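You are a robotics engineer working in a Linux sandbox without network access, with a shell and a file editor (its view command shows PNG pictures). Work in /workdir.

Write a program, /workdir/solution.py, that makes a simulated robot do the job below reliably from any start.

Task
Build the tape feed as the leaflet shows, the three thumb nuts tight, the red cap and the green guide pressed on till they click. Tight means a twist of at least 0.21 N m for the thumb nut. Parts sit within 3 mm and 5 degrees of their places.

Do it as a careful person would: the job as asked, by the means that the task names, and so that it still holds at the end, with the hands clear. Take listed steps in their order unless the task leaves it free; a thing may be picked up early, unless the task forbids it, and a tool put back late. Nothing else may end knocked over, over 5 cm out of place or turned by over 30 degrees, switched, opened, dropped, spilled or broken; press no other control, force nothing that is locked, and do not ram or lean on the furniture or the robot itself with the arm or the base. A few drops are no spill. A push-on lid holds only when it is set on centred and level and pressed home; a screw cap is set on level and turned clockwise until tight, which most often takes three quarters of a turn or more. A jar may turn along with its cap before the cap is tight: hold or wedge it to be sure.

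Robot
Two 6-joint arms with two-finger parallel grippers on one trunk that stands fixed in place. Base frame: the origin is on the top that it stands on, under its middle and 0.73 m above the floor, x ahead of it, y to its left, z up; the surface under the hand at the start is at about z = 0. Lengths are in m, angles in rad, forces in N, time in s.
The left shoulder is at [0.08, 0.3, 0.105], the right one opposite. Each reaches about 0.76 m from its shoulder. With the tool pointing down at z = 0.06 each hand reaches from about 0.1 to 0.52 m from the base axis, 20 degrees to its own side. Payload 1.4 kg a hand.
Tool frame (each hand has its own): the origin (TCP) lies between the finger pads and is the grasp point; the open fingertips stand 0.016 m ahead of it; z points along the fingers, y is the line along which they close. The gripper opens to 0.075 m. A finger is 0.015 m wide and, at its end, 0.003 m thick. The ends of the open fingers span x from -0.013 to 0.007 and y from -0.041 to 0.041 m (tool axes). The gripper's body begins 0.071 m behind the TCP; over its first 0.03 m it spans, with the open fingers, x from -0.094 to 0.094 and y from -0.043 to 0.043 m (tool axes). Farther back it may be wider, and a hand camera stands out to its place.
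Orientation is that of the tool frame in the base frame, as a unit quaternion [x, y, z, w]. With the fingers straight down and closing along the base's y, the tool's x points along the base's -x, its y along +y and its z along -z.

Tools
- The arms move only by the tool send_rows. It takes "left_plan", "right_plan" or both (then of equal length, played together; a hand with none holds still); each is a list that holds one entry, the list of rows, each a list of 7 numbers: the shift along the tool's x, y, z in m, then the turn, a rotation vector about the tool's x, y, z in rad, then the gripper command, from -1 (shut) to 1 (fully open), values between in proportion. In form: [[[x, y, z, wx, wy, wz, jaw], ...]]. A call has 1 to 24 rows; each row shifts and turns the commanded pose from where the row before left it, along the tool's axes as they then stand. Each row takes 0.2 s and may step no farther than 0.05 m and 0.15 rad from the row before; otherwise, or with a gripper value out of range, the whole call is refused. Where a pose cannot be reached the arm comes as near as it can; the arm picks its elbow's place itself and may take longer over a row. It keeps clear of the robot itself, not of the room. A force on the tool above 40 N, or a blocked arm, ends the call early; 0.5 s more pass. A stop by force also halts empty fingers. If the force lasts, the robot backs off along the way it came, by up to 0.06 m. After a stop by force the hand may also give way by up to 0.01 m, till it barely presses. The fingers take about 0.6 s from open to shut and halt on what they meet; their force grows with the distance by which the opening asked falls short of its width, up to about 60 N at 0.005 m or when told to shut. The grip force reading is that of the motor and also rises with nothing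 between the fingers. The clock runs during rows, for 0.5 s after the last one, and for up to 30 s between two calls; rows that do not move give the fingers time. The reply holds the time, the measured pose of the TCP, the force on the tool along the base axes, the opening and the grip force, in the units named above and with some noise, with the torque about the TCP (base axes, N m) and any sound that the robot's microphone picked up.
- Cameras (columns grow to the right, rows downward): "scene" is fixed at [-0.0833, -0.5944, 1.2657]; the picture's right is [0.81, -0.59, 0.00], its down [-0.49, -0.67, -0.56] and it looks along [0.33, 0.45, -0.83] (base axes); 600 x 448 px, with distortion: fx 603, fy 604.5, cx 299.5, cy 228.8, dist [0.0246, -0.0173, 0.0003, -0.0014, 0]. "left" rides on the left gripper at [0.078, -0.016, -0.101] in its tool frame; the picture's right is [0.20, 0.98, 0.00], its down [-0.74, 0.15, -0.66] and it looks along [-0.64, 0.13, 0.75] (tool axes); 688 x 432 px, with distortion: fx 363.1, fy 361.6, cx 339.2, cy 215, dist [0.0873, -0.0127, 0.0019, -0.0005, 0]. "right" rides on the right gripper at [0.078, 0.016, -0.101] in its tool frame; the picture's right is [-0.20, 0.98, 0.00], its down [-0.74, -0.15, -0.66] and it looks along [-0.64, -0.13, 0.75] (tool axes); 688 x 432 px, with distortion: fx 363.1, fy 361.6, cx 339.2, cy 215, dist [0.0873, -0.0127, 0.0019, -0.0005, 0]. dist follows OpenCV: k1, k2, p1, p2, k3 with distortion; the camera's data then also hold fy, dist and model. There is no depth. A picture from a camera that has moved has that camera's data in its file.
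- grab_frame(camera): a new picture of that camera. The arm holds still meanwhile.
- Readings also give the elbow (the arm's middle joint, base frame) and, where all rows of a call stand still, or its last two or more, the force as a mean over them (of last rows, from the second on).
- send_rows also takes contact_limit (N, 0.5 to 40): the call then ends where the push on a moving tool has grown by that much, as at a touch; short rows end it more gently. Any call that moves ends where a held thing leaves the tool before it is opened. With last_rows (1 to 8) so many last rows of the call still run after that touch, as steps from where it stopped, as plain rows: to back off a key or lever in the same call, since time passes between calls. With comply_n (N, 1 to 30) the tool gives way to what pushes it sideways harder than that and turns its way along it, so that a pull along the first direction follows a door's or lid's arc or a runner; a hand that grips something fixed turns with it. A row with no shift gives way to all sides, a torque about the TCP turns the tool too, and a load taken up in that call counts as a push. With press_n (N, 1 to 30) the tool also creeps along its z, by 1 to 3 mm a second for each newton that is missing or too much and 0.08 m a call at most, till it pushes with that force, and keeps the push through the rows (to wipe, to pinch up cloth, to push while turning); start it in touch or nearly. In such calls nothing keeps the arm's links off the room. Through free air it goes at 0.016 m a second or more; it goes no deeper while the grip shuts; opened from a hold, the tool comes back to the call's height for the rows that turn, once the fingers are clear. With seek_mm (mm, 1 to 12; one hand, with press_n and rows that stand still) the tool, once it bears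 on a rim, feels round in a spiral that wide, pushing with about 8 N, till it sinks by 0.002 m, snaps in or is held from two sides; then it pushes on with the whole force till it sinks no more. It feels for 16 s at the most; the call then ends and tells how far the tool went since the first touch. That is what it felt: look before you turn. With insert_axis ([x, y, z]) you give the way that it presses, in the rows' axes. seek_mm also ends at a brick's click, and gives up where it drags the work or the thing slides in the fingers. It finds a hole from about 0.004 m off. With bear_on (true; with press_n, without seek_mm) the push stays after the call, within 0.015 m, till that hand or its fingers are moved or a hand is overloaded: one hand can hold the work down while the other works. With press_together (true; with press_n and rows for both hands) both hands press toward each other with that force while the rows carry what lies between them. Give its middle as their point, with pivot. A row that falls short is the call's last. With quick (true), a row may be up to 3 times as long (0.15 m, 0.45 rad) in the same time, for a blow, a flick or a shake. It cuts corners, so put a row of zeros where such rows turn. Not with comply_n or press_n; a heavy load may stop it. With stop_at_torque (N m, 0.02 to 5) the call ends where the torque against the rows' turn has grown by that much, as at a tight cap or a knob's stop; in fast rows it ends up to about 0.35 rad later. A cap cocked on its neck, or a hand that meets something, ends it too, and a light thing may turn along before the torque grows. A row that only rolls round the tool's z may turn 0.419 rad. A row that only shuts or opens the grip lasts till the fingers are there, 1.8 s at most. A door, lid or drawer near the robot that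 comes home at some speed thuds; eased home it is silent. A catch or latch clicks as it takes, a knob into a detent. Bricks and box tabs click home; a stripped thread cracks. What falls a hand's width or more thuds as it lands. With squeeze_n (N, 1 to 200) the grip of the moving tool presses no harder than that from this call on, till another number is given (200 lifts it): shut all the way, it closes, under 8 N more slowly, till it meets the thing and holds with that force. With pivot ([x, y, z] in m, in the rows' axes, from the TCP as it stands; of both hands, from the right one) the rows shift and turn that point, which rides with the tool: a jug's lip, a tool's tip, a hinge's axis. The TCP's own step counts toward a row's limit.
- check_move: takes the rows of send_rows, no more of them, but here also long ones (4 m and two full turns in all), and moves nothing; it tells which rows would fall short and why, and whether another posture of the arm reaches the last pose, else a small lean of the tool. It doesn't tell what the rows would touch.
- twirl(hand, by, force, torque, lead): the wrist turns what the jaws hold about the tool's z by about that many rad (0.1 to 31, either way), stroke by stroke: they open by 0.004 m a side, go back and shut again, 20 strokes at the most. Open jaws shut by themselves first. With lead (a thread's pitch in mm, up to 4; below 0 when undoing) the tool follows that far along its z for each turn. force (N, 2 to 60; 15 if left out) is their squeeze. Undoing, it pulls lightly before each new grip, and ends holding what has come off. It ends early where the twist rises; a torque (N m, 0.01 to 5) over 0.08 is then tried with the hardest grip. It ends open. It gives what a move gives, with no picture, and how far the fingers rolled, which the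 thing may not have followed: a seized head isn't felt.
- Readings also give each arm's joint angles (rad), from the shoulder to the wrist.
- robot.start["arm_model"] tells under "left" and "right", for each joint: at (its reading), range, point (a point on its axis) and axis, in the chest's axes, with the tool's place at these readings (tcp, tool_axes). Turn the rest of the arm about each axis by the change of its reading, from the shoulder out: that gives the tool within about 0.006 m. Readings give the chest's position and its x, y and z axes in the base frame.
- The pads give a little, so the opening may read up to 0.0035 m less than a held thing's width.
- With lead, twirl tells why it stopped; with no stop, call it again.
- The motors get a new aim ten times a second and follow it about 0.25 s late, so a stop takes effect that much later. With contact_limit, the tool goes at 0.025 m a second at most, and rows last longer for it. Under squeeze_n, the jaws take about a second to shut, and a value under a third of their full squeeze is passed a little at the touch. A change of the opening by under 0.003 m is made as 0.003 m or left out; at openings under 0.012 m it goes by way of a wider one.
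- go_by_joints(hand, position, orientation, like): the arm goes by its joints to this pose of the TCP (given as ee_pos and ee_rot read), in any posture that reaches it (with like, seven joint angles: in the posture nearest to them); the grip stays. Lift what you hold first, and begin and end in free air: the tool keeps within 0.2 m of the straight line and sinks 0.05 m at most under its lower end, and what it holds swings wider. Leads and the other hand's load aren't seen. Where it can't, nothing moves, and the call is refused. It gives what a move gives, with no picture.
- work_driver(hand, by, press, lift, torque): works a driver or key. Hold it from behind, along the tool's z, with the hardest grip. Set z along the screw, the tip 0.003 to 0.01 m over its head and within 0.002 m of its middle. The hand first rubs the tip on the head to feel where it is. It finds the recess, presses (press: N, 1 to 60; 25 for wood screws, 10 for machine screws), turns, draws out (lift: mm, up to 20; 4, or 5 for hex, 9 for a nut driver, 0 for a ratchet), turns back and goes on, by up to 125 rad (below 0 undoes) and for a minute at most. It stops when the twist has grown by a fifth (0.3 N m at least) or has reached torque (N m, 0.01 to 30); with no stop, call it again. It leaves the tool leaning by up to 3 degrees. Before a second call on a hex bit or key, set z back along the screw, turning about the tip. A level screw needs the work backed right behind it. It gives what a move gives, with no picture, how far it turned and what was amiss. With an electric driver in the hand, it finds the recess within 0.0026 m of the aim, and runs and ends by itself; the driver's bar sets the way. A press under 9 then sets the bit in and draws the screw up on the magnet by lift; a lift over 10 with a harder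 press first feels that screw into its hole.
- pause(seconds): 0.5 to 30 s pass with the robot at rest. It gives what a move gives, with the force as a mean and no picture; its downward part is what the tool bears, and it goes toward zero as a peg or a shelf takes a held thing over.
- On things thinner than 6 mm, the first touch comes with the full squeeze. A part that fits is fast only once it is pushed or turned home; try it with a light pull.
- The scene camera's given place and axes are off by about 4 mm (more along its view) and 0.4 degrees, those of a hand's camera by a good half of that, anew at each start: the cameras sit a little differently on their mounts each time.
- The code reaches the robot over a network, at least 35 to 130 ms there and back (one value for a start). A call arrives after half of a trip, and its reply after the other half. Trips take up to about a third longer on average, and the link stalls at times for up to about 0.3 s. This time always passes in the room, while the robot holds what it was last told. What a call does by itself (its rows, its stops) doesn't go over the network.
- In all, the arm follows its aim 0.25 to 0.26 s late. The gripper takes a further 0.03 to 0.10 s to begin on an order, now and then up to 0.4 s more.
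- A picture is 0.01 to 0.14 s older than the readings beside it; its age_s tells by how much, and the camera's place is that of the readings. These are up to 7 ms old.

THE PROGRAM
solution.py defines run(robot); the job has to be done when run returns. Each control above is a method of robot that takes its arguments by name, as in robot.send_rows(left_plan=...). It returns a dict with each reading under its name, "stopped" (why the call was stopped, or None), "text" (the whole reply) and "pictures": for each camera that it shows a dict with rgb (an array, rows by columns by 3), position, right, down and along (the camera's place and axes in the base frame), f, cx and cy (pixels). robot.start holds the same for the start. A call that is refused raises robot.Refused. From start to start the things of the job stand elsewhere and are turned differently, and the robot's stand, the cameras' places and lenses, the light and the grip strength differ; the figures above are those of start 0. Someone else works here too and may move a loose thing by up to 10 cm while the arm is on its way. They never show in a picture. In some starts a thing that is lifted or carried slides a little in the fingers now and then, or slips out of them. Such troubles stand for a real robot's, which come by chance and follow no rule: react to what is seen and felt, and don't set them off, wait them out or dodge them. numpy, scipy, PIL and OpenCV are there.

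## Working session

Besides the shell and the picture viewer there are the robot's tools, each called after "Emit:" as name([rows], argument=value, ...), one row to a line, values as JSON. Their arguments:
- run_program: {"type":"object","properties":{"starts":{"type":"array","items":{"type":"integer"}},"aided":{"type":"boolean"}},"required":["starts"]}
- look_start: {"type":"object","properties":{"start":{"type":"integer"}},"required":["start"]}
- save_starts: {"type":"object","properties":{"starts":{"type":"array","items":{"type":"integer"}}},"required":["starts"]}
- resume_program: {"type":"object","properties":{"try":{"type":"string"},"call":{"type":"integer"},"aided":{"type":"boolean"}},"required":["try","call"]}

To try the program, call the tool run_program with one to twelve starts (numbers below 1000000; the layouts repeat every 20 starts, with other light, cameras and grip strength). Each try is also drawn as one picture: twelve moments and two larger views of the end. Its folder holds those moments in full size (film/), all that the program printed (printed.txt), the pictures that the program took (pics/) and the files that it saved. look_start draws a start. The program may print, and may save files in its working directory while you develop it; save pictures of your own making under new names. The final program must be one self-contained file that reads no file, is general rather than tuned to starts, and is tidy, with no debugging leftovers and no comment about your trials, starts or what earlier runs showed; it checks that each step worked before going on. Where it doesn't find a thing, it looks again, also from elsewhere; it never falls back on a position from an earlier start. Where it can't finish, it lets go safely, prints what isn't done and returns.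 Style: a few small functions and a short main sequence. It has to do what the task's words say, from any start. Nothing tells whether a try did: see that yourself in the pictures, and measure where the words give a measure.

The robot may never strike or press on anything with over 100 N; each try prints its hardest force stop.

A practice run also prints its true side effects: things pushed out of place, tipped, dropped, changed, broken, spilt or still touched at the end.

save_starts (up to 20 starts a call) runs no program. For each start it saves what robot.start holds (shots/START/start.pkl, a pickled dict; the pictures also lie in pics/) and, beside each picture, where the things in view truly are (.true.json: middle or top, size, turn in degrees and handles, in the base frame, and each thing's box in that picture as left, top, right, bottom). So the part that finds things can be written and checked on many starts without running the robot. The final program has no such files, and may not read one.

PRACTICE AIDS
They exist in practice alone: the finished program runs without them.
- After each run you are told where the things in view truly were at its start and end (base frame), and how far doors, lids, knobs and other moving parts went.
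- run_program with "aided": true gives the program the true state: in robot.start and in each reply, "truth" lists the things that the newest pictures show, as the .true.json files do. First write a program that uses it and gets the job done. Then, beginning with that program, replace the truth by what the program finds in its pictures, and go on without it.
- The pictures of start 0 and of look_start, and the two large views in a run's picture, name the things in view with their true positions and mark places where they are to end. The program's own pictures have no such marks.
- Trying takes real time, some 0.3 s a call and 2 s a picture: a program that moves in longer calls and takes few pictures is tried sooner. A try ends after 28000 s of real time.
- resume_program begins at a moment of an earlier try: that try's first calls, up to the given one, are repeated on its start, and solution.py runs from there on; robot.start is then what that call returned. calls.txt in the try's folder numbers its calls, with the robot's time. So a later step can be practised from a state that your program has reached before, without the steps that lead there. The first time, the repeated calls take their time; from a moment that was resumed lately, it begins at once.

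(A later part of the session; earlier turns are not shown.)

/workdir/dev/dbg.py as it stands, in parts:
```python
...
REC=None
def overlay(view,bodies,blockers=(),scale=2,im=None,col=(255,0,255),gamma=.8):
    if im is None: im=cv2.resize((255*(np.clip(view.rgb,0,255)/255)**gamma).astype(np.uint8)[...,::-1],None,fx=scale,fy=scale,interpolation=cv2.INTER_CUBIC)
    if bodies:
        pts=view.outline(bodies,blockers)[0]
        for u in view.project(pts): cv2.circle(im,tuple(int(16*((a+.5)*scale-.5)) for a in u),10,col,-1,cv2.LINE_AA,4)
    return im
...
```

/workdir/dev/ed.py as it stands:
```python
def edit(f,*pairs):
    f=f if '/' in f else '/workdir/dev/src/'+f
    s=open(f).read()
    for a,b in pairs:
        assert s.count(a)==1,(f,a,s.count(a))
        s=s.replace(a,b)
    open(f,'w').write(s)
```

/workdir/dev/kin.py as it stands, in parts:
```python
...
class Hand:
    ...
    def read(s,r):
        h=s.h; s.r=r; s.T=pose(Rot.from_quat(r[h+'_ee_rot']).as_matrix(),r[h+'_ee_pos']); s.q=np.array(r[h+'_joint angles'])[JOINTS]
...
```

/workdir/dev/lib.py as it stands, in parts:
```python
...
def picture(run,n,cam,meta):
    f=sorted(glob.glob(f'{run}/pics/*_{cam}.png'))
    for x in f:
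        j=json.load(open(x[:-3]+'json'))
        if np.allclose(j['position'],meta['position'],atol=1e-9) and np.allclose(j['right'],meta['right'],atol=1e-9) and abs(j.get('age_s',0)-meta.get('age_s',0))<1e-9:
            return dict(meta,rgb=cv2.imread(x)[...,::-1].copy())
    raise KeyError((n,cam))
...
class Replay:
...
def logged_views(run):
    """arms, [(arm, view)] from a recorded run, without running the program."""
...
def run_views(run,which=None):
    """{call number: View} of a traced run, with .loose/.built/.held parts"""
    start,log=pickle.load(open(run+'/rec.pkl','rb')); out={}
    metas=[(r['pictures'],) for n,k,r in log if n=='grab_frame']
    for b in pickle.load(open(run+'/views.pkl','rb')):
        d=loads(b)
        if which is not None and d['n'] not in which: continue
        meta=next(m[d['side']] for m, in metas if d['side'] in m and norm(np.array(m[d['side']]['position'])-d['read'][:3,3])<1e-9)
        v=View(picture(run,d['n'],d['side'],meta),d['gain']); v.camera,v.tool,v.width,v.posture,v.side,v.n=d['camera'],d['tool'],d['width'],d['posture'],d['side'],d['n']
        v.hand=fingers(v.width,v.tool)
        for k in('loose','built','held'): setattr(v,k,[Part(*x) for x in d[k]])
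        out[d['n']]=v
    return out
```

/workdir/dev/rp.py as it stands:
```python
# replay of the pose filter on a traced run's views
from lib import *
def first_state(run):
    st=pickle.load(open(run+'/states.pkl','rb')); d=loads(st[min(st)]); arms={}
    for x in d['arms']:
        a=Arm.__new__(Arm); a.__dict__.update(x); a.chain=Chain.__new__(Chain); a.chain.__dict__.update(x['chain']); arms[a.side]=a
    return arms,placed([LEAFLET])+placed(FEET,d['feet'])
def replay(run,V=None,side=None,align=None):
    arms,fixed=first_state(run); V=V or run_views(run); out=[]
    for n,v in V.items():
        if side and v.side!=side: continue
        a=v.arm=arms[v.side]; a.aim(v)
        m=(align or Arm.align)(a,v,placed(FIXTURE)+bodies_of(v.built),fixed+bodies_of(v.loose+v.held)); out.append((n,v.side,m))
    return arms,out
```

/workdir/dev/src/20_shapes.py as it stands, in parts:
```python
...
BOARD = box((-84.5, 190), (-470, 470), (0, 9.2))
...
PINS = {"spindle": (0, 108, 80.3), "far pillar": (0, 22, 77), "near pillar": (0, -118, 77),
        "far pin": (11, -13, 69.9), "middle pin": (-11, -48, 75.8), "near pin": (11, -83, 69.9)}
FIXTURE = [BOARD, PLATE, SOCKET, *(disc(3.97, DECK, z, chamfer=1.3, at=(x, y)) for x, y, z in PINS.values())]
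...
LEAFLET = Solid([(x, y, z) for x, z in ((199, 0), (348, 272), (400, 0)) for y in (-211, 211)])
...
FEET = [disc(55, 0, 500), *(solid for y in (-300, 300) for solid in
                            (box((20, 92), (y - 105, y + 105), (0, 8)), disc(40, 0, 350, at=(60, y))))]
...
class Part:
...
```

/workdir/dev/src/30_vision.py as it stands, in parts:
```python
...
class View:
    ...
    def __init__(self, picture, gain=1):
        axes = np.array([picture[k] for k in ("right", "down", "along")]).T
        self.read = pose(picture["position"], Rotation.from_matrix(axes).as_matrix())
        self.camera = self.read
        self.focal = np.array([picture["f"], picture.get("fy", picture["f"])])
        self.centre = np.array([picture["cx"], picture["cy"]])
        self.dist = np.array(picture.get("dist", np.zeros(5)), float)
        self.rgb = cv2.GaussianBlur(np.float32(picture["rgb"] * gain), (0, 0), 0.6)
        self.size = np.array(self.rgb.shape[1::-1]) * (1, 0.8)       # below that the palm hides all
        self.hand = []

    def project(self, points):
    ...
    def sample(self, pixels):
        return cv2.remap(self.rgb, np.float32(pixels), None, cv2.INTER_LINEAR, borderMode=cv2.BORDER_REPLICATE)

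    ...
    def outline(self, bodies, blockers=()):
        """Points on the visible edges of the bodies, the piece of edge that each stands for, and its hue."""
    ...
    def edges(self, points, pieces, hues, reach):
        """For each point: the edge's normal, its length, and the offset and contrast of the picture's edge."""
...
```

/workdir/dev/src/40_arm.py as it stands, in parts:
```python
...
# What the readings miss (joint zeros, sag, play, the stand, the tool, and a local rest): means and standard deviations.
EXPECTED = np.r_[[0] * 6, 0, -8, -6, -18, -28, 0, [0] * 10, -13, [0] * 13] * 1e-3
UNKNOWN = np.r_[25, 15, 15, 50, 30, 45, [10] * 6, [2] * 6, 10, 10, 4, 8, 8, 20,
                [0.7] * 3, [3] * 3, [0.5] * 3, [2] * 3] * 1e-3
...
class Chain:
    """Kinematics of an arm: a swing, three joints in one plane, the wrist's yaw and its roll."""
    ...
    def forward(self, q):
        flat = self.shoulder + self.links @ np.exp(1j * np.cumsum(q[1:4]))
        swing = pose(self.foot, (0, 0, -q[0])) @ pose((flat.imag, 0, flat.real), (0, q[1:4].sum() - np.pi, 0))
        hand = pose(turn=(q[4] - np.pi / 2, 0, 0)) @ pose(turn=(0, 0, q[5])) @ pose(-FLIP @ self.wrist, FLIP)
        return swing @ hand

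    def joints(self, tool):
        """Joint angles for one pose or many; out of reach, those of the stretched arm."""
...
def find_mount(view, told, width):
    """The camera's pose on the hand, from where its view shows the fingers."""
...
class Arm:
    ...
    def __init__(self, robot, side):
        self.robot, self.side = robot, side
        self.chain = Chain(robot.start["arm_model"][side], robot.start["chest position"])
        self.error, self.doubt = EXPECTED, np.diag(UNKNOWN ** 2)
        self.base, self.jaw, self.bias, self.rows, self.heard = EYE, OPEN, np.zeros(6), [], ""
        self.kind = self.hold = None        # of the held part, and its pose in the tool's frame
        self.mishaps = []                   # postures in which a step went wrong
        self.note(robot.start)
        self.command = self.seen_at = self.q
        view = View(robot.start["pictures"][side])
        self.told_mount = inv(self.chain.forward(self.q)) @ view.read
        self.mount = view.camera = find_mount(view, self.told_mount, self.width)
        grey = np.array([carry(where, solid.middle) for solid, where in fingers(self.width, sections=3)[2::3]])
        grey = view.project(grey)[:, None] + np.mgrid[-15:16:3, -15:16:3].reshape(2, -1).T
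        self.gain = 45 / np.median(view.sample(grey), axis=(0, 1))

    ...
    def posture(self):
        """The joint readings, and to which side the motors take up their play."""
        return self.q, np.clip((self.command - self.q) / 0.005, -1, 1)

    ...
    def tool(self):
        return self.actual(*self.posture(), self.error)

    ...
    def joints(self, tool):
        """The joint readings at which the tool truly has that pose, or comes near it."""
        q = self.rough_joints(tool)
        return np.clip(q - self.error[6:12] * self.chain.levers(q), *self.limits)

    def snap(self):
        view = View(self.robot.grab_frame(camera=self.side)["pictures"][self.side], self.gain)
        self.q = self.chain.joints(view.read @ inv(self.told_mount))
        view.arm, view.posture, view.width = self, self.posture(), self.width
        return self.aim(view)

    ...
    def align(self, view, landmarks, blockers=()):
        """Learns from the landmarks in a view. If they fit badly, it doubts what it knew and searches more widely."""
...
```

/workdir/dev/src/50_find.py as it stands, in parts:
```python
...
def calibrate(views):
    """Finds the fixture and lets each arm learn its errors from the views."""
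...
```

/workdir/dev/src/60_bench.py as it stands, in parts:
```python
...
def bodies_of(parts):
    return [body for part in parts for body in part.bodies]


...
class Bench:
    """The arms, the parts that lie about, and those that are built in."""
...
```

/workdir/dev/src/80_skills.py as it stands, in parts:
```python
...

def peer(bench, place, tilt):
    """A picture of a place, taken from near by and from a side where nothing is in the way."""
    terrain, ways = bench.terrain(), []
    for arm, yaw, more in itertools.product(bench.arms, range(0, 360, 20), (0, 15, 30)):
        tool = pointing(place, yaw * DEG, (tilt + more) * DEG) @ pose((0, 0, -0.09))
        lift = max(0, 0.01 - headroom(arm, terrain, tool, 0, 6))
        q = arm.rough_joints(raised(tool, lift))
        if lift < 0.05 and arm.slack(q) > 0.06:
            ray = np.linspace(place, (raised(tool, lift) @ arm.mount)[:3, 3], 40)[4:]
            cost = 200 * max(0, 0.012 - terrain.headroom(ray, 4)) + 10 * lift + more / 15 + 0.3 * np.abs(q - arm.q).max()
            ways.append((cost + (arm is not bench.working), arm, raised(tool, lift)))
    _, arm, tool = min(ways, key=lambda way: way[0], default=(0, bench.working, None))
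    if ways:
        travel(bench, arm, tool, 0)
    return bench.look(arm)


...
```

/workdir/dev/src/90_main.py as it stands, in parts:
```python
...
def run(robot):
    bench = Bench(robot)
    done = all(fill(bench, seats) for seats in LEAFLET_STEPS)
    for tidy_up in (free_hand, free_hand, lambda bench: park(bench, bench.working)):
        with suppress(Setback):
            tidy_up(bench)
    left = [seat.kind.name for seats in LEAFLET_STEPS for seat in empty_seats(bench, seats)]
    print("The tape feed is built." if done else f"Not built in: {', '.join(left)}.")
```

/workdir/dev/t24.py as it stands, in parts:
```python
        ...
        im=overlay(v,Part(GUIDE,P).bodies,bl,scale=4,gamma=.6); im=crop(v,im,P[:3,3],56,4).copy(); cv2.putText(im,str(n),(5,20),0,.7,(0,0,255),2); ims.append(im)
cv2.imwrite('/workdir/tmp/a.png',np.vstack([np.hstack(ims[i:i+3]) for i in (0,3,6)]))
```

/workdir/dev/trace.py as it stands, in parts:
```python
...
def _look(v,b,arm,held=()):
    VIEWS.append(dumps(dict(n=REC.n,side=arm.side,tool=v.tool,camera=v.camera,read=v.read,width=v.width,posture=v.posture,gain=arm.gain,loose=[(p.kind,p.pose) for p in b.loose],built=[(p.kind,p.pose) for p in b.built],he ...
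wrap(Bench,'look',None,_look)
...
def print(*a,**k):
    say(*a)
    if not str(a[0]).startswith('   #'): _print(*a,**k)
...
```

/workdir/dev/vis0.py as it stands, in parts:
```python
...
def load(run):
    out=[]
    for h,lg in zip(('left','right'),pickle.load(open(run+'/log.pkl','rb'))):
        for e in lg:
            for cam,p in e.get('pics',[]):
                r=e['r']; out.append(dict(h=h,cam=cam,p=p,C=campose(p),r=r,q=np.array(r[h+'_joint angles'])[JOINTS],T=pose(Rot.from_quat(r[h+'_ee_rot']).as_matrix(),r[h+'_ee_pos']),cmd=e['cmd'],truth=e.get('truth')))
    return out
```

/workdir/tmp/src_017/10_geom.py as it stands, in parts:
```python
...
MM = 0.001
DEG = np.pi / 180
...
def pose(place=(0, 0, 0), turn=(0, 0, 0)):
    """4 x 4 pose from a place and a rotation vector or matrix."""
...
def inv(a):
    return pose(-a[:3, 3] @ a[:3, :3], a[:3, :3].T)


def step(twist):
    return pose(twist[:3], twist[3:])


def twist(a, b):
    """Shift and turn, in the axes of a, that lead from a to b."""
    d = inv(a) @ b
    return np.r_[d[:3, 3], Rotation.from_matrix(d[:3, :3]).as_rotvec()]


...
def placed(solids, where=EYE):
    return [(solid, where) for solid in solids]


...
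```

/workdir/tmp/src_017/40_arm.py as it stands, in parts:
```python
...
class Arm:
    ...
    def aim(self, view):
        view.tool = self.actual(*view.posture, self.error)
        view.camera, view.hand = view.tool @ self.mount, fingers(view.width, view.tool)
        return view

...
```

```bash
cd /workdir/dev; export OMP_NUM_THREADS=1 OPENBLAS_NUM_THREADS=1; cat > t32.py <<'E'
import sys; sys.argv=[sys.argv[0],'none']
exec(open('t31.py').read())
run=glob.glob('/workdir/runs/024_start68')[0]
R0=lib.Replay.__init__
def init(s,r): R0(s,r); s.log=s.log[:31]
lib.Replay.__init__=init
rb,arms,sv=logged_views(run); lib.Replay.__init__=R0
calibrate([v for a,v in sv]); a=arms['right']; print(a.error*1000, a.gain)
v=run_views(run,[81])[81]; v.arm=a; a.aim(v)
i1=overlay(v,placed(FIXTURE),scale=2,col=(255,0,255))
p,pc,h=v.outline(placed([BOARD])); n,l,o,c=v.edges(p,pc,h,14); print(o,c)
u=v.project(p)[8]; s=v.sample((u+np.arange(-14,15)[:,None]*n[8])[None])[0]; print(np.c_[np.arange(-14,15),s,np.log(s[:,::2]/s[:,1:2])])
m=a.align(v,placed(FIXTURE),bodies_of(v.loose)); overlay(v,placed(FIXTURE),scale=2,col=(255,255,0),im=i1); cv2.imwrite('/workdir/tmp/a.png',i1[:600,600:])
E
python3 t32.py
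```

```text
[-14.95   7.96  -7.02 -11.41 -17.74 -54.59   0.   -11.42  -3.24 -17.95 -28.24   0.02  -0.1   -0.59   2.75  -0.08  -0.23   0.21  -1.81  -5.79   2.02   1.18 -10.65   6.67   0.06   0.14  -0.     0.5
  -0.39   0.13   0.19  -0.     0.09   0.     0.65  -0.22] [1.11 1.26 1.56]
[-0.22 -0.23 -0.16 -0.07 -0.06 -0.01  0.16  0.07  0.05  0.08  0.29  0.32  0.36  9.47 -7.69  2.93  3.15  3.93  4.02 -4.82 -4.92 -5.07 -5.12 -5.14 -5.17 -5.31 -5.33  6.07 -5.42 -5.52 -5.68 -5.77 -5.92
 -6.06] [0.6  0.57 0.56 0.63 0.66 0.65 0.62 0.61 0.65 0.74 0.65 0.57 0.59 0.02 0.03 0.56 0.82 0.75 0.92 1.13 1.18 1.4  1.43 1.13 1.37 1.25 1.34 0.89 0.86 1.5  1.6  1.7  1.72 1.73]
[[-14.   187.18 194.06 219.46  -0.04   0.12]
 [-13.   187.55 194.62 219.16  -0.04   0.12]
 [-12.   189.04 195.31 218.03  -0.03   0.11]
 [-11.   191.5  194.43 211.02  -0.02   0.08]
 [-10.   190.73 186.83 188.83   0.02   0.01]
 [ -9.   185.75 173.59 156.56   0.07  -0.1 ]
 [ -8.   183.72 166.18 135.75   0.1   -0.2 ]
 [ -7.   185.81 166.5  131.28   0.11  -0.24]
 [ -6.   187.89 168.11 132.28   0.11  -0.24]
 [ -5.   188.4  168.28 132.59   0.11  -0.24]
 [ -4.   188.85 168.54 133.36   0.11  -0.23]
 [ -3.   188.79 169.28 135.12   0.11  -0.23]
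 [ -2.   186.77 170.09 137.75   0.09  -0.21]
 [ -1.   177.05 166.76 138.89   0.06  -0.18]
 [  0.   146.68 146.98 122.64  -0.    -0.18]
 [  1.   103.12 114.43  90.95  -0.1   -0.23]
 [  2.    90.19 110.23  91.28  -0.2   -0.19]
 [  3.    88.51 112.5   96.46  -0.24  -0.15]
 [  4.    87.86 113.09  97.58  -0.25  -0.15]
 [  5.    88.6  113.76  98.66  -0.25  -0.14]
 [  6.    89.05 114.53  99.29  -0.25  -0.14]
 [  7.    89.61 115.23  99.41  -0.25  -0.15]
 [  8.    90.28 116.55 100.5   -0.26  -0.15]
 [  9.    90.23 116.68 100.98  -0.26  -0.14]
 [ 10.    89.93 116.3  101.42  -0.26  -0.14]
 [ 11.    89.96 116.11 100.78  -0.26  -0.14]
 [ 12.    88.39 114.44  98.15  -0.26  -0.15]
 [ 13.    87.71 113.49  97.57  -0.26  -0.15]
 [ 14.    88.99 114.48  99.02  -0.25  -0.15]]
```

```bash
cd /workdir/dev; export OMP_NUM_THREADS=1 OPENBLAS_NUM_THREADS=1; python3 - <<'E'
from ed import edit
edit('80_skills.py',('def peer(bench, place, tilt):','def peer(bench, place, tilt, arms=()):'),('itertools.product(bench.arms, range(0, 360, 20), (0, 15, 30))','itertools.product(arms or bench.arms, range(0, 360, 20), (0, 15, 30))'))
edit('90_main.py',('''    bench = Bench(robot)
''','''    bench = Bench(robot)
    for arm in bench.arms[::-1]:
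        with suppress(Setback):
            peer(bench, np.array(PINS["middle pin"]) * (MM, MM, 0), 20, [arm])
'''))
E
cat > t33.py <<'E'
from rp import *
run=glob.glob('/workdir/runs/024_start68')[0]
for n,v in run_views(run,[194,198,200,204,208,214,231,235,237]).items():
    print(n,'tool',v.tool[:3,3]*1000,'yaw %.1f'%(np.arctan2(v.tool[1,0],v.tool[0,0])/DEG),'held',[p.place*1000 for p in v.held],'w',v.width)
E
python3 t33.py; sed -n 94,104p ../tmp/l68.txt | cut -c1-150; grep -h -A14 " reel cost" ../runs/024_start{62,64,66,69,70,71}/log.txt | grep "in hand\|seat\|lower" | cut -c1-110 | head -40
```

```text
198 tool [36.96 96.02 99.22] yaw -104.6 held [array([  1.64, 109.21,  83.5 ])] w 0.0246
200 tool [38.69 95.76 59.66] yaw -104.5 held [array([  1.56, 106.66,  42.71])] w 0.0246
204 tool [36.14 95.95 60.51] yaw -104.3 held [array([ -0.61, 106.48,  44.11])] w 0.0246
208 tool [36.43 96.61 60.21] yaw -104.4 held [array([ -0.45, 107.2 ,  43.64])] w 0.0246
214 tool [38.16 96.16 80.81] yaw -104.5 held [array([  0. , 108. ,  43.5])] w 0.0315
231 tool [ 31.4   89.86 124.7 ] yaw 60.5 held [array([ -2.83, 105.27, 109.06])] w 0.0248
235 tool [31.97 91.68 99.82] yaw 59.5 held [array([ -1.74, 107.63,  83.62])] w 0.0248
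237 tool [29.58 92.81 60.38] yaw 59.5 held [array([ -0.58, 111.92,  43.87])] w 0.0248
  #181 align [-0.2 -0.1 -0.3 -0.8 -0.6  0.8] sup 0.91 len 533
  #181 seat [0.4 0.6 0.4] lean 0.2 sup 0.95 est-true [ 0.4 -0.4 -0.1] tilt 0/0
#182 t394 wall570 reel cost 0.3 left at [-35. 474.] yaw 91 lean 3 lift 0.0 op 40 sl 0.40 | at [  0. 108.] yaw 75 lean 8 lift 0.0 op 31 sl 0.40  
  #185 align [ 0.6 -0.2  0.5 -0.3  1.3  0.4] sup 0.94 len 68
  close: moved [-0.1 -1.4 -0.7] score 0.76 lift 0.0 op 40 est-true [-0.7  0.6 -0.8] tilt 10/10
     settle x2 [-0.7  0.7 -1.5] bias [ 2.2 -6.9  5.2 -1.2 -1.   1. ]
  #189 gripped: w 24.6 hold-nominal [ 0.   1.4 -2.8]
  #193 align [-1.4  0.2  0.4 -1.8 -3.   0.1] sup 0.83 len 579
     in hand [-0.8 -0.4 -0.5] [-0.1 -0.2  0.6] sup 0.79 est-true [-0.4  0.2 -0. ] tilt 1/1
     settle x3 [-1.2  0.9  0. ] bias [ 0.6 -2.4 -5.8  3.2 -2.1  0.2]
  #197 lower to 39.3 [ 0.6 -0.7  0.6] F [0.8, -0.4, -1.1] w 24.6
     in hand [-2.8 -0.6 -0.4] [ 0.5 -0.6  1.2] sup 0.64 est-true [ 1.1 -0.9 -0.3] tilt 1/1
  #147 lower to 39.3 [-0.5  0.   1.4] F [-2.0, 0.8, -1.4] w 24.6
     in hand [-2.7 -0.7 -0.5] [ 0.6 -0.6  1.2] sup 0.67 est-true [ 0.6 -0.3  0.2] tilt 0/0
  #149 lower to 0.0 [-0.  -1.2  0.9] F [-0.5, -0.3, -1.8] w 24.6
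  #150 seat [-0.3  0.7  1.2] lean 0.2 sup 0.75 est-true [-0.3 -0.3  0.7] tilt 0/0
     in hand [-1.7 -0.7  0.2] [ 0.3 -0.4  0.8] sup 0.64 est-true [ 1.  -0.3 -0.1] tilt 1/1
  #143 lower to 39.3 [ 0.6 -1.5  1.5] F [0.8, -1.0, -0.2] w 25.2
     in hand [-1.7 -0.6  0.3] [ 0.2 -0.4  0.7] sup 0.70 est-true [ 1.  -0.4 -0.1] tilt 0/0
  #145 lower to 0.0 [0.5 0.  0.6] F [0.7, -0.4, -0.2] w 25.2
  #146 seat [ 1.4 -1.7  0.2] lean 0.1 sup 0.79 est-true [ 0.4  0.3 -0.3] tilt 0/0
     in hand [-1.9 -0.4  0.2] [ 0.2 -0.2  0.6] sup 0.75 est-true [ 0.8 -0.2  0.1] tilt 1/1
  #142 lower to 39.3 [ 0.6 -1.   0.6] F [1.0, 0.2, 0.0] w 24.6
     in hand [-1.9 -0.3  0.2] [ 0.3 -0.2  0.8] sup 0.76 est-true [-0.1  0.9  0.3] tilt 0/0
  #144 lower to 0.0 [ 0.3 -0.   0.5] F [-0.2, 0.5, -1.8] w 24.6
  #145 seat [ 1.3 -1.3  0.4] lean 0.2 sup 0.85 est-true [ 0.3  0.7 -0.1] tilt 0/0
     in hand [-1.8 -0.6 -0.1] [ 0.6 -0.2  1. ] sup 0.65 est-true [ 0.3  1.2 -0.6] tilt 1/1
  #153 lower to 39.3 [-0.4 -1.   0.4] F [-0.3, 1.2, -1.4] w 24.7
     in hand [-1.8 -0.6 -0. ] [ 0.6 -0.1  1. ] sup 0.70 est-true [ 0.8  0.9 -0.2] tilt 0/0
  #155 lower to 0.0 [-0.2  0.1 -0.1] F [-0.5, -0.4, -1.0] w 24.7
  #156 seat [ 0.9 -2.   0.1] lean 0.1 sup 0.76 est-true [ 0.9  1.  -0.4] tilt 0/0
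     in hand [-0.9  0.9  0.3] [ 0.6 -0.  -0.4] sup 0.66 est-true [-0.4 -1.3  0.1] tilt 1/1
  #151 lower to 39.3 [-1.5 -0.4  1.4] F [0.1, 0.4, -1.2] w 25.2
     in hand [-0.9  0.9  0.3] [ 0.6 -0.1 -0.4] sup 0.65 est-true [-1.5 -1.   0.2] tilt 0/0
  #153 lower to 0.0 [-0.8  0.4  1.7] F [-1.3, -0.4, -0.2] w 25.2
  #154 seat [-1.   0.4  1.8] lean 0.3 sup 0.68 est-true [ 0.  -0.6  0.3] tilt 0/0
     in hand [-0.8 -0.2  0.6] [0.4 2.5 0.3] sup 0.76 est-true [ 0.7 -0.1  0.5] tilt 3/3
  #165 lower to 39.3 [ 0.  -0.7 -0.1] F [-2.2, 0.6, -1.2] w 24.4
     in hand [-0.8 -0.2  0.6] [0.4 2.6 0.4] sup 0.78 est-true [-0.2  0.3  0.6] tilt 0/0
  #167 lower to 0.0 [-0.9 -0.   0.7] F [0.7, -0.4, 1.0] w 24.4
  #168 seat [-0.6 -1.8  0.2] lean 0.2 sup 0.83 est-true [ 0.4  0.2 -0.3] tilt 0/0
```

```bash
cd /workdir/dev; export OMP_NUM_THREADS=1 OPENBLAS_NUM_THREADS=1; cat > t33.py <<'E'
from rp import *
run=glob.glob('/workdir/runs/024_start68')[0]
start,log=pickle.load(open(run+'/rec.pkl','rb'))
arms,_=first_state(run); a=arms['left']
V=run_views(run,[198,200,204,208,214,231,235,237])
for n in range(196,240):
    nm,kw,r=log[n-1]
    if n in V: print(n,'view',a.chain.forward(V[n].posture[0])[:3,3]*1000,V[n].posture[1],'est',V[n].tool[:3,3]*1000)
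    elif 'left_ee_pos' in r and (n+1 in V): print(n,'read',np.array(r['left_ee_pos'])*1000)
E
python3 t33.py
```

```text
197 read [318.  186.   99.5]
198 view [318.92 186.94  99.98] [ 0.47 -1.    0.46  0.25 -0.94  1.  ] est [36.96 96.02 99.22]
199 read [319.6 185.9  59.8]
200 view [320.56 187.15  60.18] [ 0.41 -1.    0.11  0.52 -0.39  0.11] est [38.69 95.76 59.66]
203 read [317.4 186.1  61. ]
204 view [317.94 187.43  60.96] [ 0.44 -1.    0.54  0.17 -0.82 -0.1 ] est [36.14 95.95 60.51]
207 read [317.6 186.9  60.4]
208 view [318.35 188.18  60.6 ] [ 0.49 -1.   -0.    0.89 -0.49  0.6 ] est [36.43 96.61 60.21]
213 read [319.2 186.   81.1]
214 view [319.65 187.4   81.36] [ 0.19 -1.    0.87  0.13 -0.85  0.5 ] est [38.16 96.16 80.81]
230 read [318.1 174.2 124.4]
231 view [316.3  174.93 124.54] [-0.12 -0.17 -0.27 -1.    0.35 -1.  ] est [ 31.4   89.86 124.7 ]
234 read [319.1 176.2  99.4]
235 view [317.07 177.02  99.72] [-0.64  0.83 -1.    0.37  1.    0.12] est [31.97 91.68 99.82]
236 read [316.7 177.4  59.9]
237 view [314.62 178.47  59.99] [ 0.15  1.   -1.    0.34  0.96  0.17] est [29.58 92.81 60.38]
```

```bash
cd /workdir/dev; export OMP_NUM_THREADS=1 OPENBLAS_NUM_THREADS=1; cat > t34.py <<'E'
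from rp import *
def cam(p): return pose(p['position'],Rotation.from_matrix(np.array([p[k] for k in('right','down','along')]).T).as_matrix())
def rd(r,s): return pose(r[s+'_ee_pos'],Rotation.from_quat(r[s+'_ee_rot']).as_matrix())
for run in sorted(glob.glob('/workdir/runs/024_*')):
    start,log=pickle.load(open(run+'/rec.pkl','rb'))
    for s in('left','right'):
        M0=inv(rd(start,s))@cam(start['pictures'][s]); D=[]; last=None
        for nm,kw,r in log:
            if isinstance(r,str): continue
            if nm=='grab_frame':
                if kw['camera']==s: D.append(twist(rd(last,s),cam(r['pictures'][s])@inv(M0)))
            else: last=r
        D=np.array(D)*1000; print(run[-2:],s[0],len(D),'mean',D.mean(0),'sd',D.std(0))
print(start['left_ee_pos'],start['left_ee_rot'],last['left_ee_pos'],last['left_ee_rot'],{k:v for k,v in start['pictures']['left'].items() if k!='rgb'})
E
python3 t34.py
```

```text
62 l 51 mean [ 0.89  0.22  0.19  0.19  0.42 -0.02] sd [0.47 0.77 0.21 1.01 1.13 0.84]
62 r 35 mean [ 0.33  1.79 -0.24  1.51 -0.44 -0.34] sd [0.98 1.   0.5  1.09 1.11 0.99]
64 l 66 mean [-0.16  0.2   0.17  1.49  1.05  0.07] sd [0.43 0.36 0.2  1.26 1.17 0.81]
64 r 31 mean [-0.97  0.87 -0.24  1.43  0.97 -0.44] sd [0.48 0.99 0.25 0.98 1.16 0.68]
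66 l 58 mean [-0.18  0.35  0.18  0.52 -0.24 -0.95] sd [0.55 0.34 0.2  1.16 1.24 0.86]
66 r 32 mean [-1.06 -0.03 -0.06  0.42  0.39 -0.69] sd [0.55 1.1  0.22 0.85 1.38 0.72]
67 l 79 mean [ 0.3  -1.    0.12  0.5   1.08  0.57] sd [0.47 0.61 0.25 1.02 0.9  0.8 ]
67 r 14 mean [ 0.15  1.13  0.1  -2.31  1.31 -0.12] sd [0.54 0.86 0.49 1.03 0.7  0.9 ]
68 l 75 mean [-0.81 -1.1  -0.18 -0.97 -0.76  0.16] sd [0.57 0.81 0.19 1.23 1.03 0.93]
68 r 45 mean [ 0.75 -1.41  0.35  1.04  0.12 -0.58] sd [0.64 1.06 0.26 0.84 0.98 0.71]
69 l 59 mean [-0.54  0.55  0.26 -2.26 -1.12 -0.91] sd [0.68 0.54 0.22 1.13 1.31 0.66]
69 r 29 mean [-0.8  -0.32 -0.06 -3.1   0.27  0.21] sd [0.7  0.93 0.38 1.11 1.6  1.07]
70 l 61 mean [ 0.58 -0.06  0.11 -0.94 -1.37 -1.6 ] sd [0.37 0.53 0.24 1.42 1.74 0.93]
70 r 29 mean [-0.41  0.8  -0.47 -0.43 -0.81 -0.46] sd [1.06 0.63 0.38 1.55 1.93 0.77]
71 l 69 mean [-0.16  0.27 -0.03  0.83  1.19  0.61] sd [0.53 0.44 0.19 1.05 1.   0.89]
71 r 32 mean [-0.91 -0.36  0.12 -0.89 -0.97 -0.49] sd [0.74 0.98 0.33 0.97 1.08 0.73]
[0.397, 0.2957, 0.115] [0.001, 1.0, -0.003, -0.008] [0.2786, 0.5597, 0.1856] [0.935, -0.252, 0.248, -0.022] {'position': array([0.32, 0.28, 0.22]), 'right': array([-0.2 ,  0.98, -0.  ]), 'down': array([0.75, 0.16, 0.64]), 'along': array([ 0.63,  0.13, -0.76]), 'f': 363.1, 'cx': 339.2, 'cy': 215.0, 'fy': 361.6, 'dist': array([ 0.09, -0.01,  0.  , -0.  ,  0.  ]), 'model': 'radial', 'age_s': 0.016}
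```

```bash
cd /workdir/dev; export OMP_NUM_THREADS=1 OPENBLAS_NUM_THREADS=1; cat > t34.py <<'E'
from rp import *
def cam(p): return pose(p['position'],Rotation.from_matrix(np.array([p[k] for k in('right','down','along')]).T).as_matrix())
def rd(r,s): return pose(r[s+'_ee_pos'],Rotation.from_quat(r[s+'_ee_rot']).as_matrix())
for run in sorted(glob.glob('/workdir/runs/024_*'))[:6]:
    start,log=pickle.load(open(run+'/rec.pkl','rb'))
    for s in('left','right'):
        P=[(rd(start,s),cam(start['pictures'][s]))]; last=None
        for nm,kw,r in log:
            if isinstance(r,str): continue
            if nm=='grab_frame':
                if kw['camera']==s: P.append((rd(last,s),cam(r['pictures'][s])))
            else: last=r
        A=np.vstack([np.c_[C[:3,:3],np.eye(3)] for T,C in P]); b=np.concatenate([T[:3,3]-C[:3,3] for T,C in P])
        x=np.linalg.lstsq(A,b,rcond=None)[0]; res=(b-A@x).reshape(-1,3)*1000
        A2=np.vstack([np.c_[T[:3,:3],np.eye(3)] for T,C in P]); x2=np.linalg.lstsq(A2,-b,rcond=None)[0]
        Rm=Rotation.from_matrix([T[:3,:3].T@C[:3,:3] for T,C in P]); rr=(Rm*Rm.mean().inv()).as_rotvec()*1000
        print(run[-2:],s[0],'tool-frame',x2[:3]*1000,'base',x[3:]*1000,'res',res.std(0),'start',res[0],'rot sd',rr.std(0),rr[0])
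print(start['pictures']['left']['position'].tolist(),start['pictures']['left']['right'].tolist(), last['text'][:900])
E
python3 t34.py
```

```text
62 l tool-frame [  78.13  -16.2  -100.8 ] base [-1.01 -0.07 -0.05] res [0.2  0.15 0.14] start [-0.17 -0.12 -0.13] rot sd [1.   1.12 0.83] [-0.19 -0.41  0.02]
62 r tool-frame [  78.17   16.23 -100.64] base [ 0.19  1.6  -0.06] res [0.19 0.14 0.16] start [ 0.01  0.21 -0.09] rot sd [1.1  1.1  0.98] [-1.47  0.43  0.33]
64 l tool-frame [  78.17  -16.2  -100.58] base [-0.22  0.5  -0.17] res [0.21 0.17 0.17] start [ 0.13 -0.24 -0.1 ] rot sd [1.27 1.17 0.8 ] [-1.46 -1.04 -0.07]
64 r tool-frame [  78.15   16.23 -100.56] base [ 1.22  0.39 -0.11] res [0.15 0.15 0.17] start [0.12 0.03 0.01] rot sd [1.   1.16 0.68] [-1.38 -0.94  0.42]
66 l tool-frame [  78.11  -16.19 -100.52] base [-0.03  0.65 -0.22] res [0.18 0.2  0.18] start [-0.07 -0.12 -0.09] rot sd [1.15 1.23 0.86] [-0.51  0.24  0.94]
66 r tool-frame [  78.19   16.19 -100.53] base [ 1.35 -0.24 -0.18] res [0.15 0.18 0.16] start [ 0.05 -0.3  -0.01] rot sd [0.84 1.36 0.72] [-0.41 -0.38  0.67]
67 l tool-frame [  78.17  -16.16 -100.58] base [-0.71 -0.53 -0.27] res [0.15 0.16 0.16] start [-0.02 -0.26 -0.04] rot sd [1.01 0.91 0.8 ] [-0.49 -1.07 -0.56]
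67 r tool-frame [  78.25   16.22 -100.63] base [-0.87  1.21 -0.07] res [0.13 0.09 0.13] start [-0.27 -0.17 -0.  ] rot sd [1.15 0.75 0.87] [ 2.16 -1.22  0.12]
68 l tool-frame [  78.16  -16.19 -100.56] base [ 0.59 -0.8  -0.3 ] res [0.16 0.16 0.17] start [ 0.13 -0.31  0.11] rot sd [1.22 1.03 0.92] [ 0.96  0.75 -0.16]
68 r tool-frame [  78.18   16.21 -100.63] base [-1.27 -0.7  -0.02] res [0.15 0.16 0.17] start [-0.02 -0.22 -0.1 ] rot sd [0.84 0.97 0.71] [-1.02 -0.12  0.56]
69 l tool-frame [  78.2   -16.22 -100.56] base [ 0.16  0.95 -0.23] res [0.15 0.14 0.17] start [ 0.15  0.   -0.19] rot sd [1.16 1.31 0.67] [2.22 1.1  0.89]
69 r tool-frame [  78.25   16.19 -100.49] base [ 1.2  -0.29 -0.15] res [0.22 0.22 0.2 ] start [-0.03 -0.23  0.12] rot sd [1.23 1.58 1.05] [ 3.   -0.26 -0.2 ]
[0.3189, 0.2792, 0.2307] [-0.2011, 0.9795, -0.0033] t: 1595.6
left_ee_pos: [0.2866, -0.015, 0.1164]
left_ee_rot: [-0.348, 0.937, 0.027, -0.005]
left_wrist_force: [0.5, -0.2, 0.3]
left_torque: [-0.04, 0.04, -0.01]
left_width: 0.0361
left_grip_force: 0.1
left_joint angles: [0.838, 0.508, 0.0, 1.22, 1.468, 1.58, 1.55]
left_elbow: [0.1589, 0.19, 0.3361]
right_ee_pos: [0.2783, -0.558, 0.1849]
right_ee_rot: [0.934, 0.255, 0.248, 0.024]
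right_wrist_force: [-0.4, -0.4, 0.3]
right_torque: [0.0, 0.01, 0.04]
right_width: 0.0
right_grip_force: 1.1
right_joint angles: [-1.223, 0.126, 0.0, 1.616, 1.304, 1.075, 1.408]
right_elbow: [0.0781, -0.35, 0.367]
left joints allow a turn about the tool's z of: [0.698, -0.349]
chest position: [-0.0, -0.0, 0.105]
chest axes: [[1.0, 0.0, 0.0], [0.0, 1.0, 0.0], [0.0, 0.0, 1.0]]
```

```bash
cd /workdir/dev; export OMP_NUM_THREADS=1 OPENBLAS_NUM_THREADS=1; cat > t35.py <<'E'
from rp import *
def rd(r,s): return pose(r[s+'_ee_pos'],Rotation.from_quat(r[s+'_ee_rot']).as_matrix())
for run in sorted(glob.glob('/workdir/runs/024_*'))[:6]:
    start,log=pickle.load(open(run+'/rec.pkl','rb'))
    for s in('left','right'):
        ch=Chain(start['arm_model'][s],start['chest position']); T=None; D=[]; J=[]; G=[]; last=start
        for nm,kw,r in log:
            if isinstance(r,str) or nm=='grab_frame': continue
            if nm=='go_by_joints' and kw['hand']==s:
                T=pose(kw['position'],Rotation.from_quat(kw['orientation']).as_matrix()); G.append((rd(r,s)-rd(last,s))[:3,3])
            elif nm=='send_rows' and s+'_plan' in kw and T is not None:
                for row in kw[s+'_plan'][0]: T=T@step(np.array(row[:6]))
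                if r['stopped'] or 'press_n' in kw: T=None
                elif len(kw[s+'_plan'][0])==9 and norm(r[s+'_wrist_force'])<3: D.append((rd(r,s)-T)[:3,3])
            q=np.delete(r[s+'_joint angles'],2); J.append((rd(r,s)-ch.forward(q))[:3,3]); last=r
        D=np.array(D)*1000; J=np.array(J)*1000; G=np.array(G)*1000
        print(run[-2:],s[0],len(D),'read-cmd after settle',np.median(D,0),D.std(0),' read-FK',J.mean(0),J.std(0),'reset move',G.mean(0))
E
python3 t35.py
```

```text
62 l 40 read-cmd after settle [-0.2   0.07 -1.53] [0.74 0.77 1.55]  read-FK [-0.11 -0.02 -0.02] [0.24 0.22 0.28] reset move [ 0.03 -0.18 -0.08]
62 r 28 read-cmd after settle [-0.45 -0.25 -1.4 ] [0.86 0.92 2.14]  read-FK [  -0.21 -122.48   -0.03] [  0.27 512.8    0.25] reset move [0.05 0.02 0.23]
64 l 46 read-cmd after settle [-0.46  0.18 -1.03] [0.74 0.63 1.34]  read-FK [-0.03 -0.02 -0.  ] [0.25 0.25 0.27] reset move [-0.01  0.03 -0.11]
64 r 29 read-cmd after settle [-0.57 -0.37 -1.62] [0.79 1.22 2.62]  read-FK [   0.02 -305.1     0.16] [  0.16 421.43   0.24] reset move [-0.06 -0.02  0.19]
66 l 46 read-cmd after settle [-0.47  0.14 -1.17] [0.84 0.43 1.06]  read-FK [-0.09 -0.08 -0.07] [0.22 0.25 0.26] reset move [-0.01  0.02 -0.08]
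66 r 27 read-cmd after settle [-0.48 -0.7  -1.9 ] [0.43 0.93 2.58]  read-FK [  -0.07 -117.66   -0.23] [  0.2  531.26   0.25] reset move [ 0.13 -0.08  0.27]
67 l 31 read-cmd after settle [-0.62  0.19 -1.45] [0.88 0.48 1.06]  read-FK [-0.12 -0.01  0.01] [0.24 0.24 0.27] reset move [ 0.06  0.02 -0.15]
67 r 0 read-cmd after settle nan nan  read-FK [  -0.02 -438.88    0.05] [  0.17 240.15   0.23] reset move [-0.01 -0.06 -0.29]
68 l 68 read-cmd after settle [-0.59  0.08 -1.35] [0.66 0.78 1.14]  read-FK [ 0.01  0.14 -0.02] [0.23 0.23 0.26] reset move [ 0.02  0.02 -0.12]
68 r 36 read-cmd after settle [-0.56 -0.72 -1.59] [0.81 1.04 2.36]  read-FK [   0.04 -244.3    -0.  ] [  0.27 446.81   0.22] reset move [ 0.13 -0.17  0.09]
69 l 50 read-cmd after settle [-0.5   0.29 -0.86] [0.73 0.67 1.13]  read-FK [ 0.1  -0.01 -0.06] [0.26 0.22 0.24] reset move [ 0.02 -0.07 -0.1 ]
69 r 28 read-cmd after settle [-0.43 -0.88 -0.55] [0.82 1.16 2.1 ]  read-FK [   0.02 -198.91   -0.05] [  0.21 473.67   0.26] reset move [-0.04 -0.11 -0.16]
numpy/_core/fromnumeric.py:3860: RuntimeWarning: Mean of empty slice.
  return _methods._mean(a, axis=axis, dtype=dtype,
numpy/_core/_methods.py:144: RuntimeWarning: invalid value encountered in scalar divide
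  ret = ret.dtype.type(ret / rcount)
numpy/_core/_methods.py:222: RuntimeWarning: Degrees of freedom <= 0 for slice
  ret = _var(a, axis=axis, dtype=dtype, out=out, ddof=ddof,
numpy/_core/_methods.py:180: RuntimeWarning: invalid value encountered in divide
  arrmean = um.true_divide(arrmean, div, out=arrmean,
numpy/_core/_methods.py:214: RuntimeWarning: invalid value encountered in scalar divide
  ret = ret.dtype.type(ret / rcount)
```

```bash
cd /workdir/dev; export OMP_NUM_THREADS=1 OPENBLAS_NUM_THREADS=1; python3 - <<'E'
from ed import edit
edit('40_arm.py',('''        self.q = self.chain.joints(view.read @ inv(self.told_mount))
''',''),('''        self.told_mount = inv(self.chain.forward(self.q)) @ view.read
        self.mount = view.camera = find_mount(view, self.told_mount, self.width)
''','''        self.mount = view.camera = find_mount(view, inv(self.chain.forward(self.q)) @ view.camera, self.width)
'''))
edit('30_vision.py',('''        self.read = pose(picture["position"], Rotation.from_matrix(axes).as_matrix())
        self.camera = self.read
''','''        self.camera = pose(picture["position"], Rotation.from_matrix(axes).as_matrix())
'''))
import re
s=open('trace.py').read()
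s=s.replace("read=v.read,","read=np.array(next(r for n,k,r in REC.log[::-1] if n=='grab_frame')['pictures'][arm.side]['position']),")
open('trace.py','w').write(s)
s=open('lib.py').read()
s=s.replace("-d['read'][:3,3])<1e-9)","-(d['read'] if d['read'].ndim==1 else d['read'][:3,3]))<1e-9)")
open('lib.py','w').write(s)
E
cat dbg.py | head -30
cat > t31.py <<'E'
# whole filter replay, survey included. usage: t31.py runs [side]
from rp import *
def whole(run):
    rb,arms,sv=logged_views(run); V={d['n']:d for d in map(loads,pickle.load(open(run+'/views.pkl','rb')))}
    fixed=placed([LEAFLET])+placed(FEET,inv(calibrate([v for a,v in sv if v.n not in V])))
    out=[]
    for a,v in sv:
        if v.n not in V: continue
        P={k:bodies_of(Part(*x) for x in V[v.n][k]) for k in('built','loose','held')}
        T=a.aim(v).tool; t0=time.time()
        m=a.align(v,placed(FIXTURE)+P['built'],fixed+P['loose']+P['held']); out.append((v.n,a.side,m,twist(T,v.tool),time.time()-t0))
    return arms,out
for pre in sys.argv[1].split(','):
  for run in sorted(glob.glob('/workdir/runs/'+pre+'*')):
    arms,out=whole(run)
    if len(sys.argv)>2:
        for n,s,m,d,t in out:
            if s[0]==sys.argv[2]: print(n,'%.2f %5.0f'%(m.support,m.length),d*1000,'%.1fs'%t)
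    S=np.array([(m.support,m.length,norm(d[:3])*1000) for n,s,m,d,t in out]); L=S[:,1]>300
    first=[norm(next((d for n,s,m,d,t in out if s==side),np.zeros(6))[:3])*1000 for side in('left','right')]
    print(run[-11:],'n',len(S),'sup %.3f'%S[L,0].mean(),'low',(S[L,0]<.5).sum(),'shift med %.2f p90 %.2f max %.1f'%(np.median(S[:,2]),np.percentile(S[:,2],90),S[:,2].max()),'first',np.round(first,1),flush=True)
    if os.environ.get('E'):
        for a in arms.values(): print('   ',np.round(a.error[:30]*1000).astype(int))
E
(E=1 python3 t31.py 024_start6 > ../tmp/o1.txt &  E=1 python3 t31.py 024_start7,022 > ../tmp/o2.txt; wait); cat ../tmp/o1.txt ../tmp/o2.txt
```

```text
# ================= development only
import pickle, time, os, sys
np.set_printoptions(precision=1,suppress=True,linewidth=200)
class Rec:
    def __init__(s,robot): s._r=robot; s.start=robot.start; s.Refused=robot.Refused; s.log=[]; s.n=0; s.verbose=True
    def __getattr__(s,name):
        def call(**kw):
            s.n+=1
            try: r=getattr(s._r,name)(**kw)
            except s.Refused as e: s.log.append((name,kw,str(e))); print('   #%d %s REFUSED %s'%(s.n,name,e)); raise
            s.log.append((name,kw,{k:({c:{a:b for a,b in p.items() if a!='rgb'} for c,p in v.items()} if k=='pictures' else v) for k,v in r.items()}))
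            extra={k:v for k,v in r.items() if v and not k.startswith(('left_','right_','chest','left joints','right joints')) and k not in('t','text','pictures','truth','arm_model','stops so far') and not k.startswith('stopped in')}
            if extra and s.verbose: print('   #%d %s'%(s.n,name),extra)
            return r
        return call
    def save(s): pickle.dump(({k:v for k,v in s.start.items()},s.log),open('rec.pkl','wb'))
REC=None
def overlay(view,bodies,blockers=(),scale=2,im=None,col=(255,0,255),gamma=.8):
    if im is None: im=cv2.resize((255*(np.clip(view.rgb,0,255)/255)**gamma).astype(np.uint8)[...,::-1],None,fx=scale,fy=scale,interpolation=cv2.INTER_CUBIC)
    if bodies:
        pts=view.outline(bodies,blockers)[0]
        for u in view.project(pts): cv2.circle(im,tuple(int(16*((a+.5)*scale-.5)) for a in u),10,col,-1,cv2.LINE_AA,4)
    return im
def shot(view,bodies,tag=''):
    os.makedirs('dbg',exist_ok=True); cv2.imwrite('dbg/%03d_%s.jpg'%(REC.n,tag.replace(' ','_')),overlay(view,bodies)[:720])
024_start62 n 74 sup 0.725 low 0 shift med 0.60 p90 1.25 max 2.3 first [2.3 0.8]
    [  5  -1   4  13  21   1   0  -8  -3 -22 -36   1  -1  -1   0   0   0   0  -1   0  -3   1 -15  -2   0   0  -1   0   0   0]
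    [ -5  13   2   2 -10  -8   0  -3  -4 -21 -35   1  -1   0   0  -1   0  -1  -2   1  -2  -1 -22  -4   0   0   0   0   0   0]
024_start64 n 85 sup 0.746 low 0 shift med 0.64 p90 1.24 max 1.9 first [1.2 1.5]
    [-13   5   6 -22   9  64   0  -5  -2 -20 -36   0  -1   0   0   0  -1   0   2   1   0   0 -13   8   0   0  -2   0  -1   0]
    [-17  -6  -7 -77   8 -37   0 -11  -7 -19 -30   0   0   0   0   0  -1  -1  -3  -6   0  -1 -11   7   1   1  -1   0   1   0]
024_start66 n 78 sup 0.737 low 0 shift med 0.51 p90 1.04 max 2.6 first [0.6 1.7]
    [  8   6   5 -42   5 -21   0  -8  -5 -24 -32  -1  -2   0   0  -1  -1   0  -2  -1   1   0 -19  -4   0   0  -1   3   1   0]
    [  6  14  -1 -16  -6 -14   0  -3  -4 -14 -30   0   0   0   0   0  -1   0  -1  -2   2   2 -13  -3   0   0  -1  -2   0   0]
024_start67 n 81 sup 0.712 low 3 shift med 0.62 p90 1.12 max 3.0 first [1.  0.9]
    [  6  -9  -5 -42  35 -34   0  -9   0 -23 -46   0  -2   0   0   0  -1   0  -2  -1   0  -2  -4  -1   0   0  -1   0   1   0]
    [ -2   0   6 -67 -10 -61   0  -4 -15 -25 -30   0   2   2  -1  -1   0   1  -3   0   5   3  -8   1   0   1  -1   2   3   0]
024_start68 n 108 sup 0.746 low 1 shift med 0.60 p90 1.83 max 15.0 first [2.2 2.4]
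    [ -7  -5  -5  27  16  92   0 -10  -9 -19 -41   2  -1   0   0   0   0  -1   1   0   0  -2  -4   4   0   0  -1   0  -2   0]
    [-12   2  -2 -11 -14 -51   0  -4  -9 -16 -30   0  -1   0   0   0   0   0   0  -5   1   0  -8   9   1   0   0   0   0   0]
024_start69 n 76 sup 0.725 low 0 shift med 0.73 p90 1.36 max 3.7 first [1.5 0.9]
    [-15  -4   1 -35  -6  28   0  -6   2 -24 -37   0  -2   0   0  -1  -1   0   1  -1   1   0  -3   6   0   0  -1   0   0   0]
    [-16  -5   1 -96 -14   8   0 -10  -6  -9 -30   0  -1   0   0   1  -1   1  -4  -2   4   8 -11   5   0   0  -1  -2  -1   0]
024_start70 n 78 sup 0.793 low 0 shift med 0.62 p90 1.31 max 4.0 first [1.3 1.3]
    [ 46   5   2 -42  41  13   0  -9  -5 -23 -34  -1  -2   0   0   0  -1   0  -7   2   1  -4 -19 -21   0   0  -1  -1  -1   0]
    [ 40  12  13  89  15 -14   0  -9  -2 -21 -34   2  -1  -1   0   0   0   0   5  -1  -2   8 -25 -16   0   0  -1  -3   2   0]
024_start71 n 89 sup 0.748 low 0 shift med 0.54 p90 1.26 max 3.4 first [2.4 2.1]
    [ -9   2  -2  21 -18  13   0  -8  -4 -21 -37   1  -2   0   0   0   0   0   4   2  -3   2 -14   3   0   0  -1   2  -2   0]
    [ -8   4  -1 -28  -8  24   0  -3 -10 -13 -35   0  -1  -1   0  -1  -1   0  -3   0   0  -1 -13   1   0   0  -1   1   1   0]
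022_start43 n 80 sup 0.731 low 0 shift med 0.70 p90 1.52 max 2.8 first [1.8 2.8]
    [-11   7   6  53  -4  -5   0 -10  -4 -24 -32   0  -1  -1   0   0   1   0   1  -2  -4   1 -24   8   0   0  -1  -1  -2   0]
    [-24   4 -11   6 -48   2   0  -5  -9 -20 -28   0   0  -1  -1  -1   0  -1  -6   1   0   4  -9   7   0   0   0  -2   3   0]
022_start45 n 65 sup 0.725 low 0 shift med 0.54 p90 1.70 max 3.2 first [1.4 2.6]
    [-12   2  -9 106 -10 -24   0  -9 -10 -26 -31   0  -1  -1   1   0   0  -1   2   1  -4  -5 -10   7   1   0  -1   1  -3   0]
    [-11  11  -3  48  11  -9   0 -10 -10 -19 -30   0  -1  -1   0   0   0  -2  -2  -2  -3  -2 -21   3   0   1  -1   0  -1   0]
022_start74 n 92 sup 0.731 low 1 shift med 0.59 p90 1.49 max 2.7 first [1.5 1. ]
    [ -7   9  -6  36 -19  23   0  -8  -7 -23 -39   2   0  -1   0   0   1   0   2  -1  -5   4 -20   7   0   0  -1   0  -1   0]
    [-18   7  -4  11 -41 -42   0  -3  -2 -20 -33   1  -2  -1   0   1  -1  -2  -2  -4   0   7  -9   6   0   0  -1  -1   1   0]
022_start78 n 100 sup 0.726 low 1 shift med 0.64 p90 1.15 max 2.4 first [1.4 1.2]
    [ 29   0   0 -56   7 -32   0  -8  -4 -23 -27   0  -1   0   0   0  -1   0  -4   2  -2   1 -16 -10   0   0  -1   0  -1   0]
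    [ 22  15  -2  32  -3 -39   0  -2 -10 -22 -33   0  -1   0   1   1  -1  -1   3   0  -2  -1 -16 -16   0   0   0   0   1   0]
```

```bash
cd /workdir/dev; export OMP_NUM_THREADS=1 OPENBLAS_NUM_THREADS=1; python3 - <<'E'
from ed import edit
edit('40_arm.py',('0, -8, -6, -18, -28, 0, [0] * 10','0, -7, -6, -21, -33, 0, [0] * 10'),('45, [10] * 6, [2] * 6,','45, [7] * 6, [1.5] * 6,'))
s=open('dbg.py').read().replace("'stops so far')","'stops so far','head pan, tilt')"); open('dbg.py','w').write(s)
E
python3 t31.py 024_start68 r | head -8;  python3 t31.py 024_start68 l | awk '{ if (NR<4 || $2<0.6) print}'
```

```text
81 0.57   184 [ 0.8  -1.13  2.49  7.41  1.51 -2.27] 0.1s
126 0.82   419 [ -2.82  -2.47  -4.71   3.01 -10.97  -4.  ] 0.1s
129 0.71  2097 [-0.32  1.32 -0.21 -4.47 -2.22  0.48] 0.1s
132 0.66  1498 [-0.18 -1.5  -0.57  4.69  1.33  0.92] 0.1s
135 0.67  1470 [ 0.42 -0.49 -0.32  0.01  1.38 -0.65] 0.1s
306 0.62   188 [-0.1   1.17  0.98  0.56  2.21 -1.28] 0.1s
313 0.73  2072 [-0.34 -1.22 -0.53  1.1  -1.96  1.69] 0.1s
318 0.72  2258 [0.91 0.37 0.86 0.34 2.4  0.07] 0.1s
36 0.65   944 [ 0.63  0.16  2.15  9.89 -6.82  1.41] 0.1s
39 0.70   816 [ 0.19 -0.17  0.27 -0.6   1.44 -0.72] 0.1s
46 0.77  1919 [ 0.55  0.38 -0.53 -4.82 -2.61  1.01] 0.1s
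240 0.59  1053 [-0.08  0.01  0.    0.25 -0.05  0.36] 0.1s
252 0.57  1083 [ 0.29  0.36 -0.39 -0.36 -1.97 -1.23] 0.1s
743 0.58  1253 [ 0.12  0.59 -0.01 -0.99 -0.15  0.15] 0.2s
```

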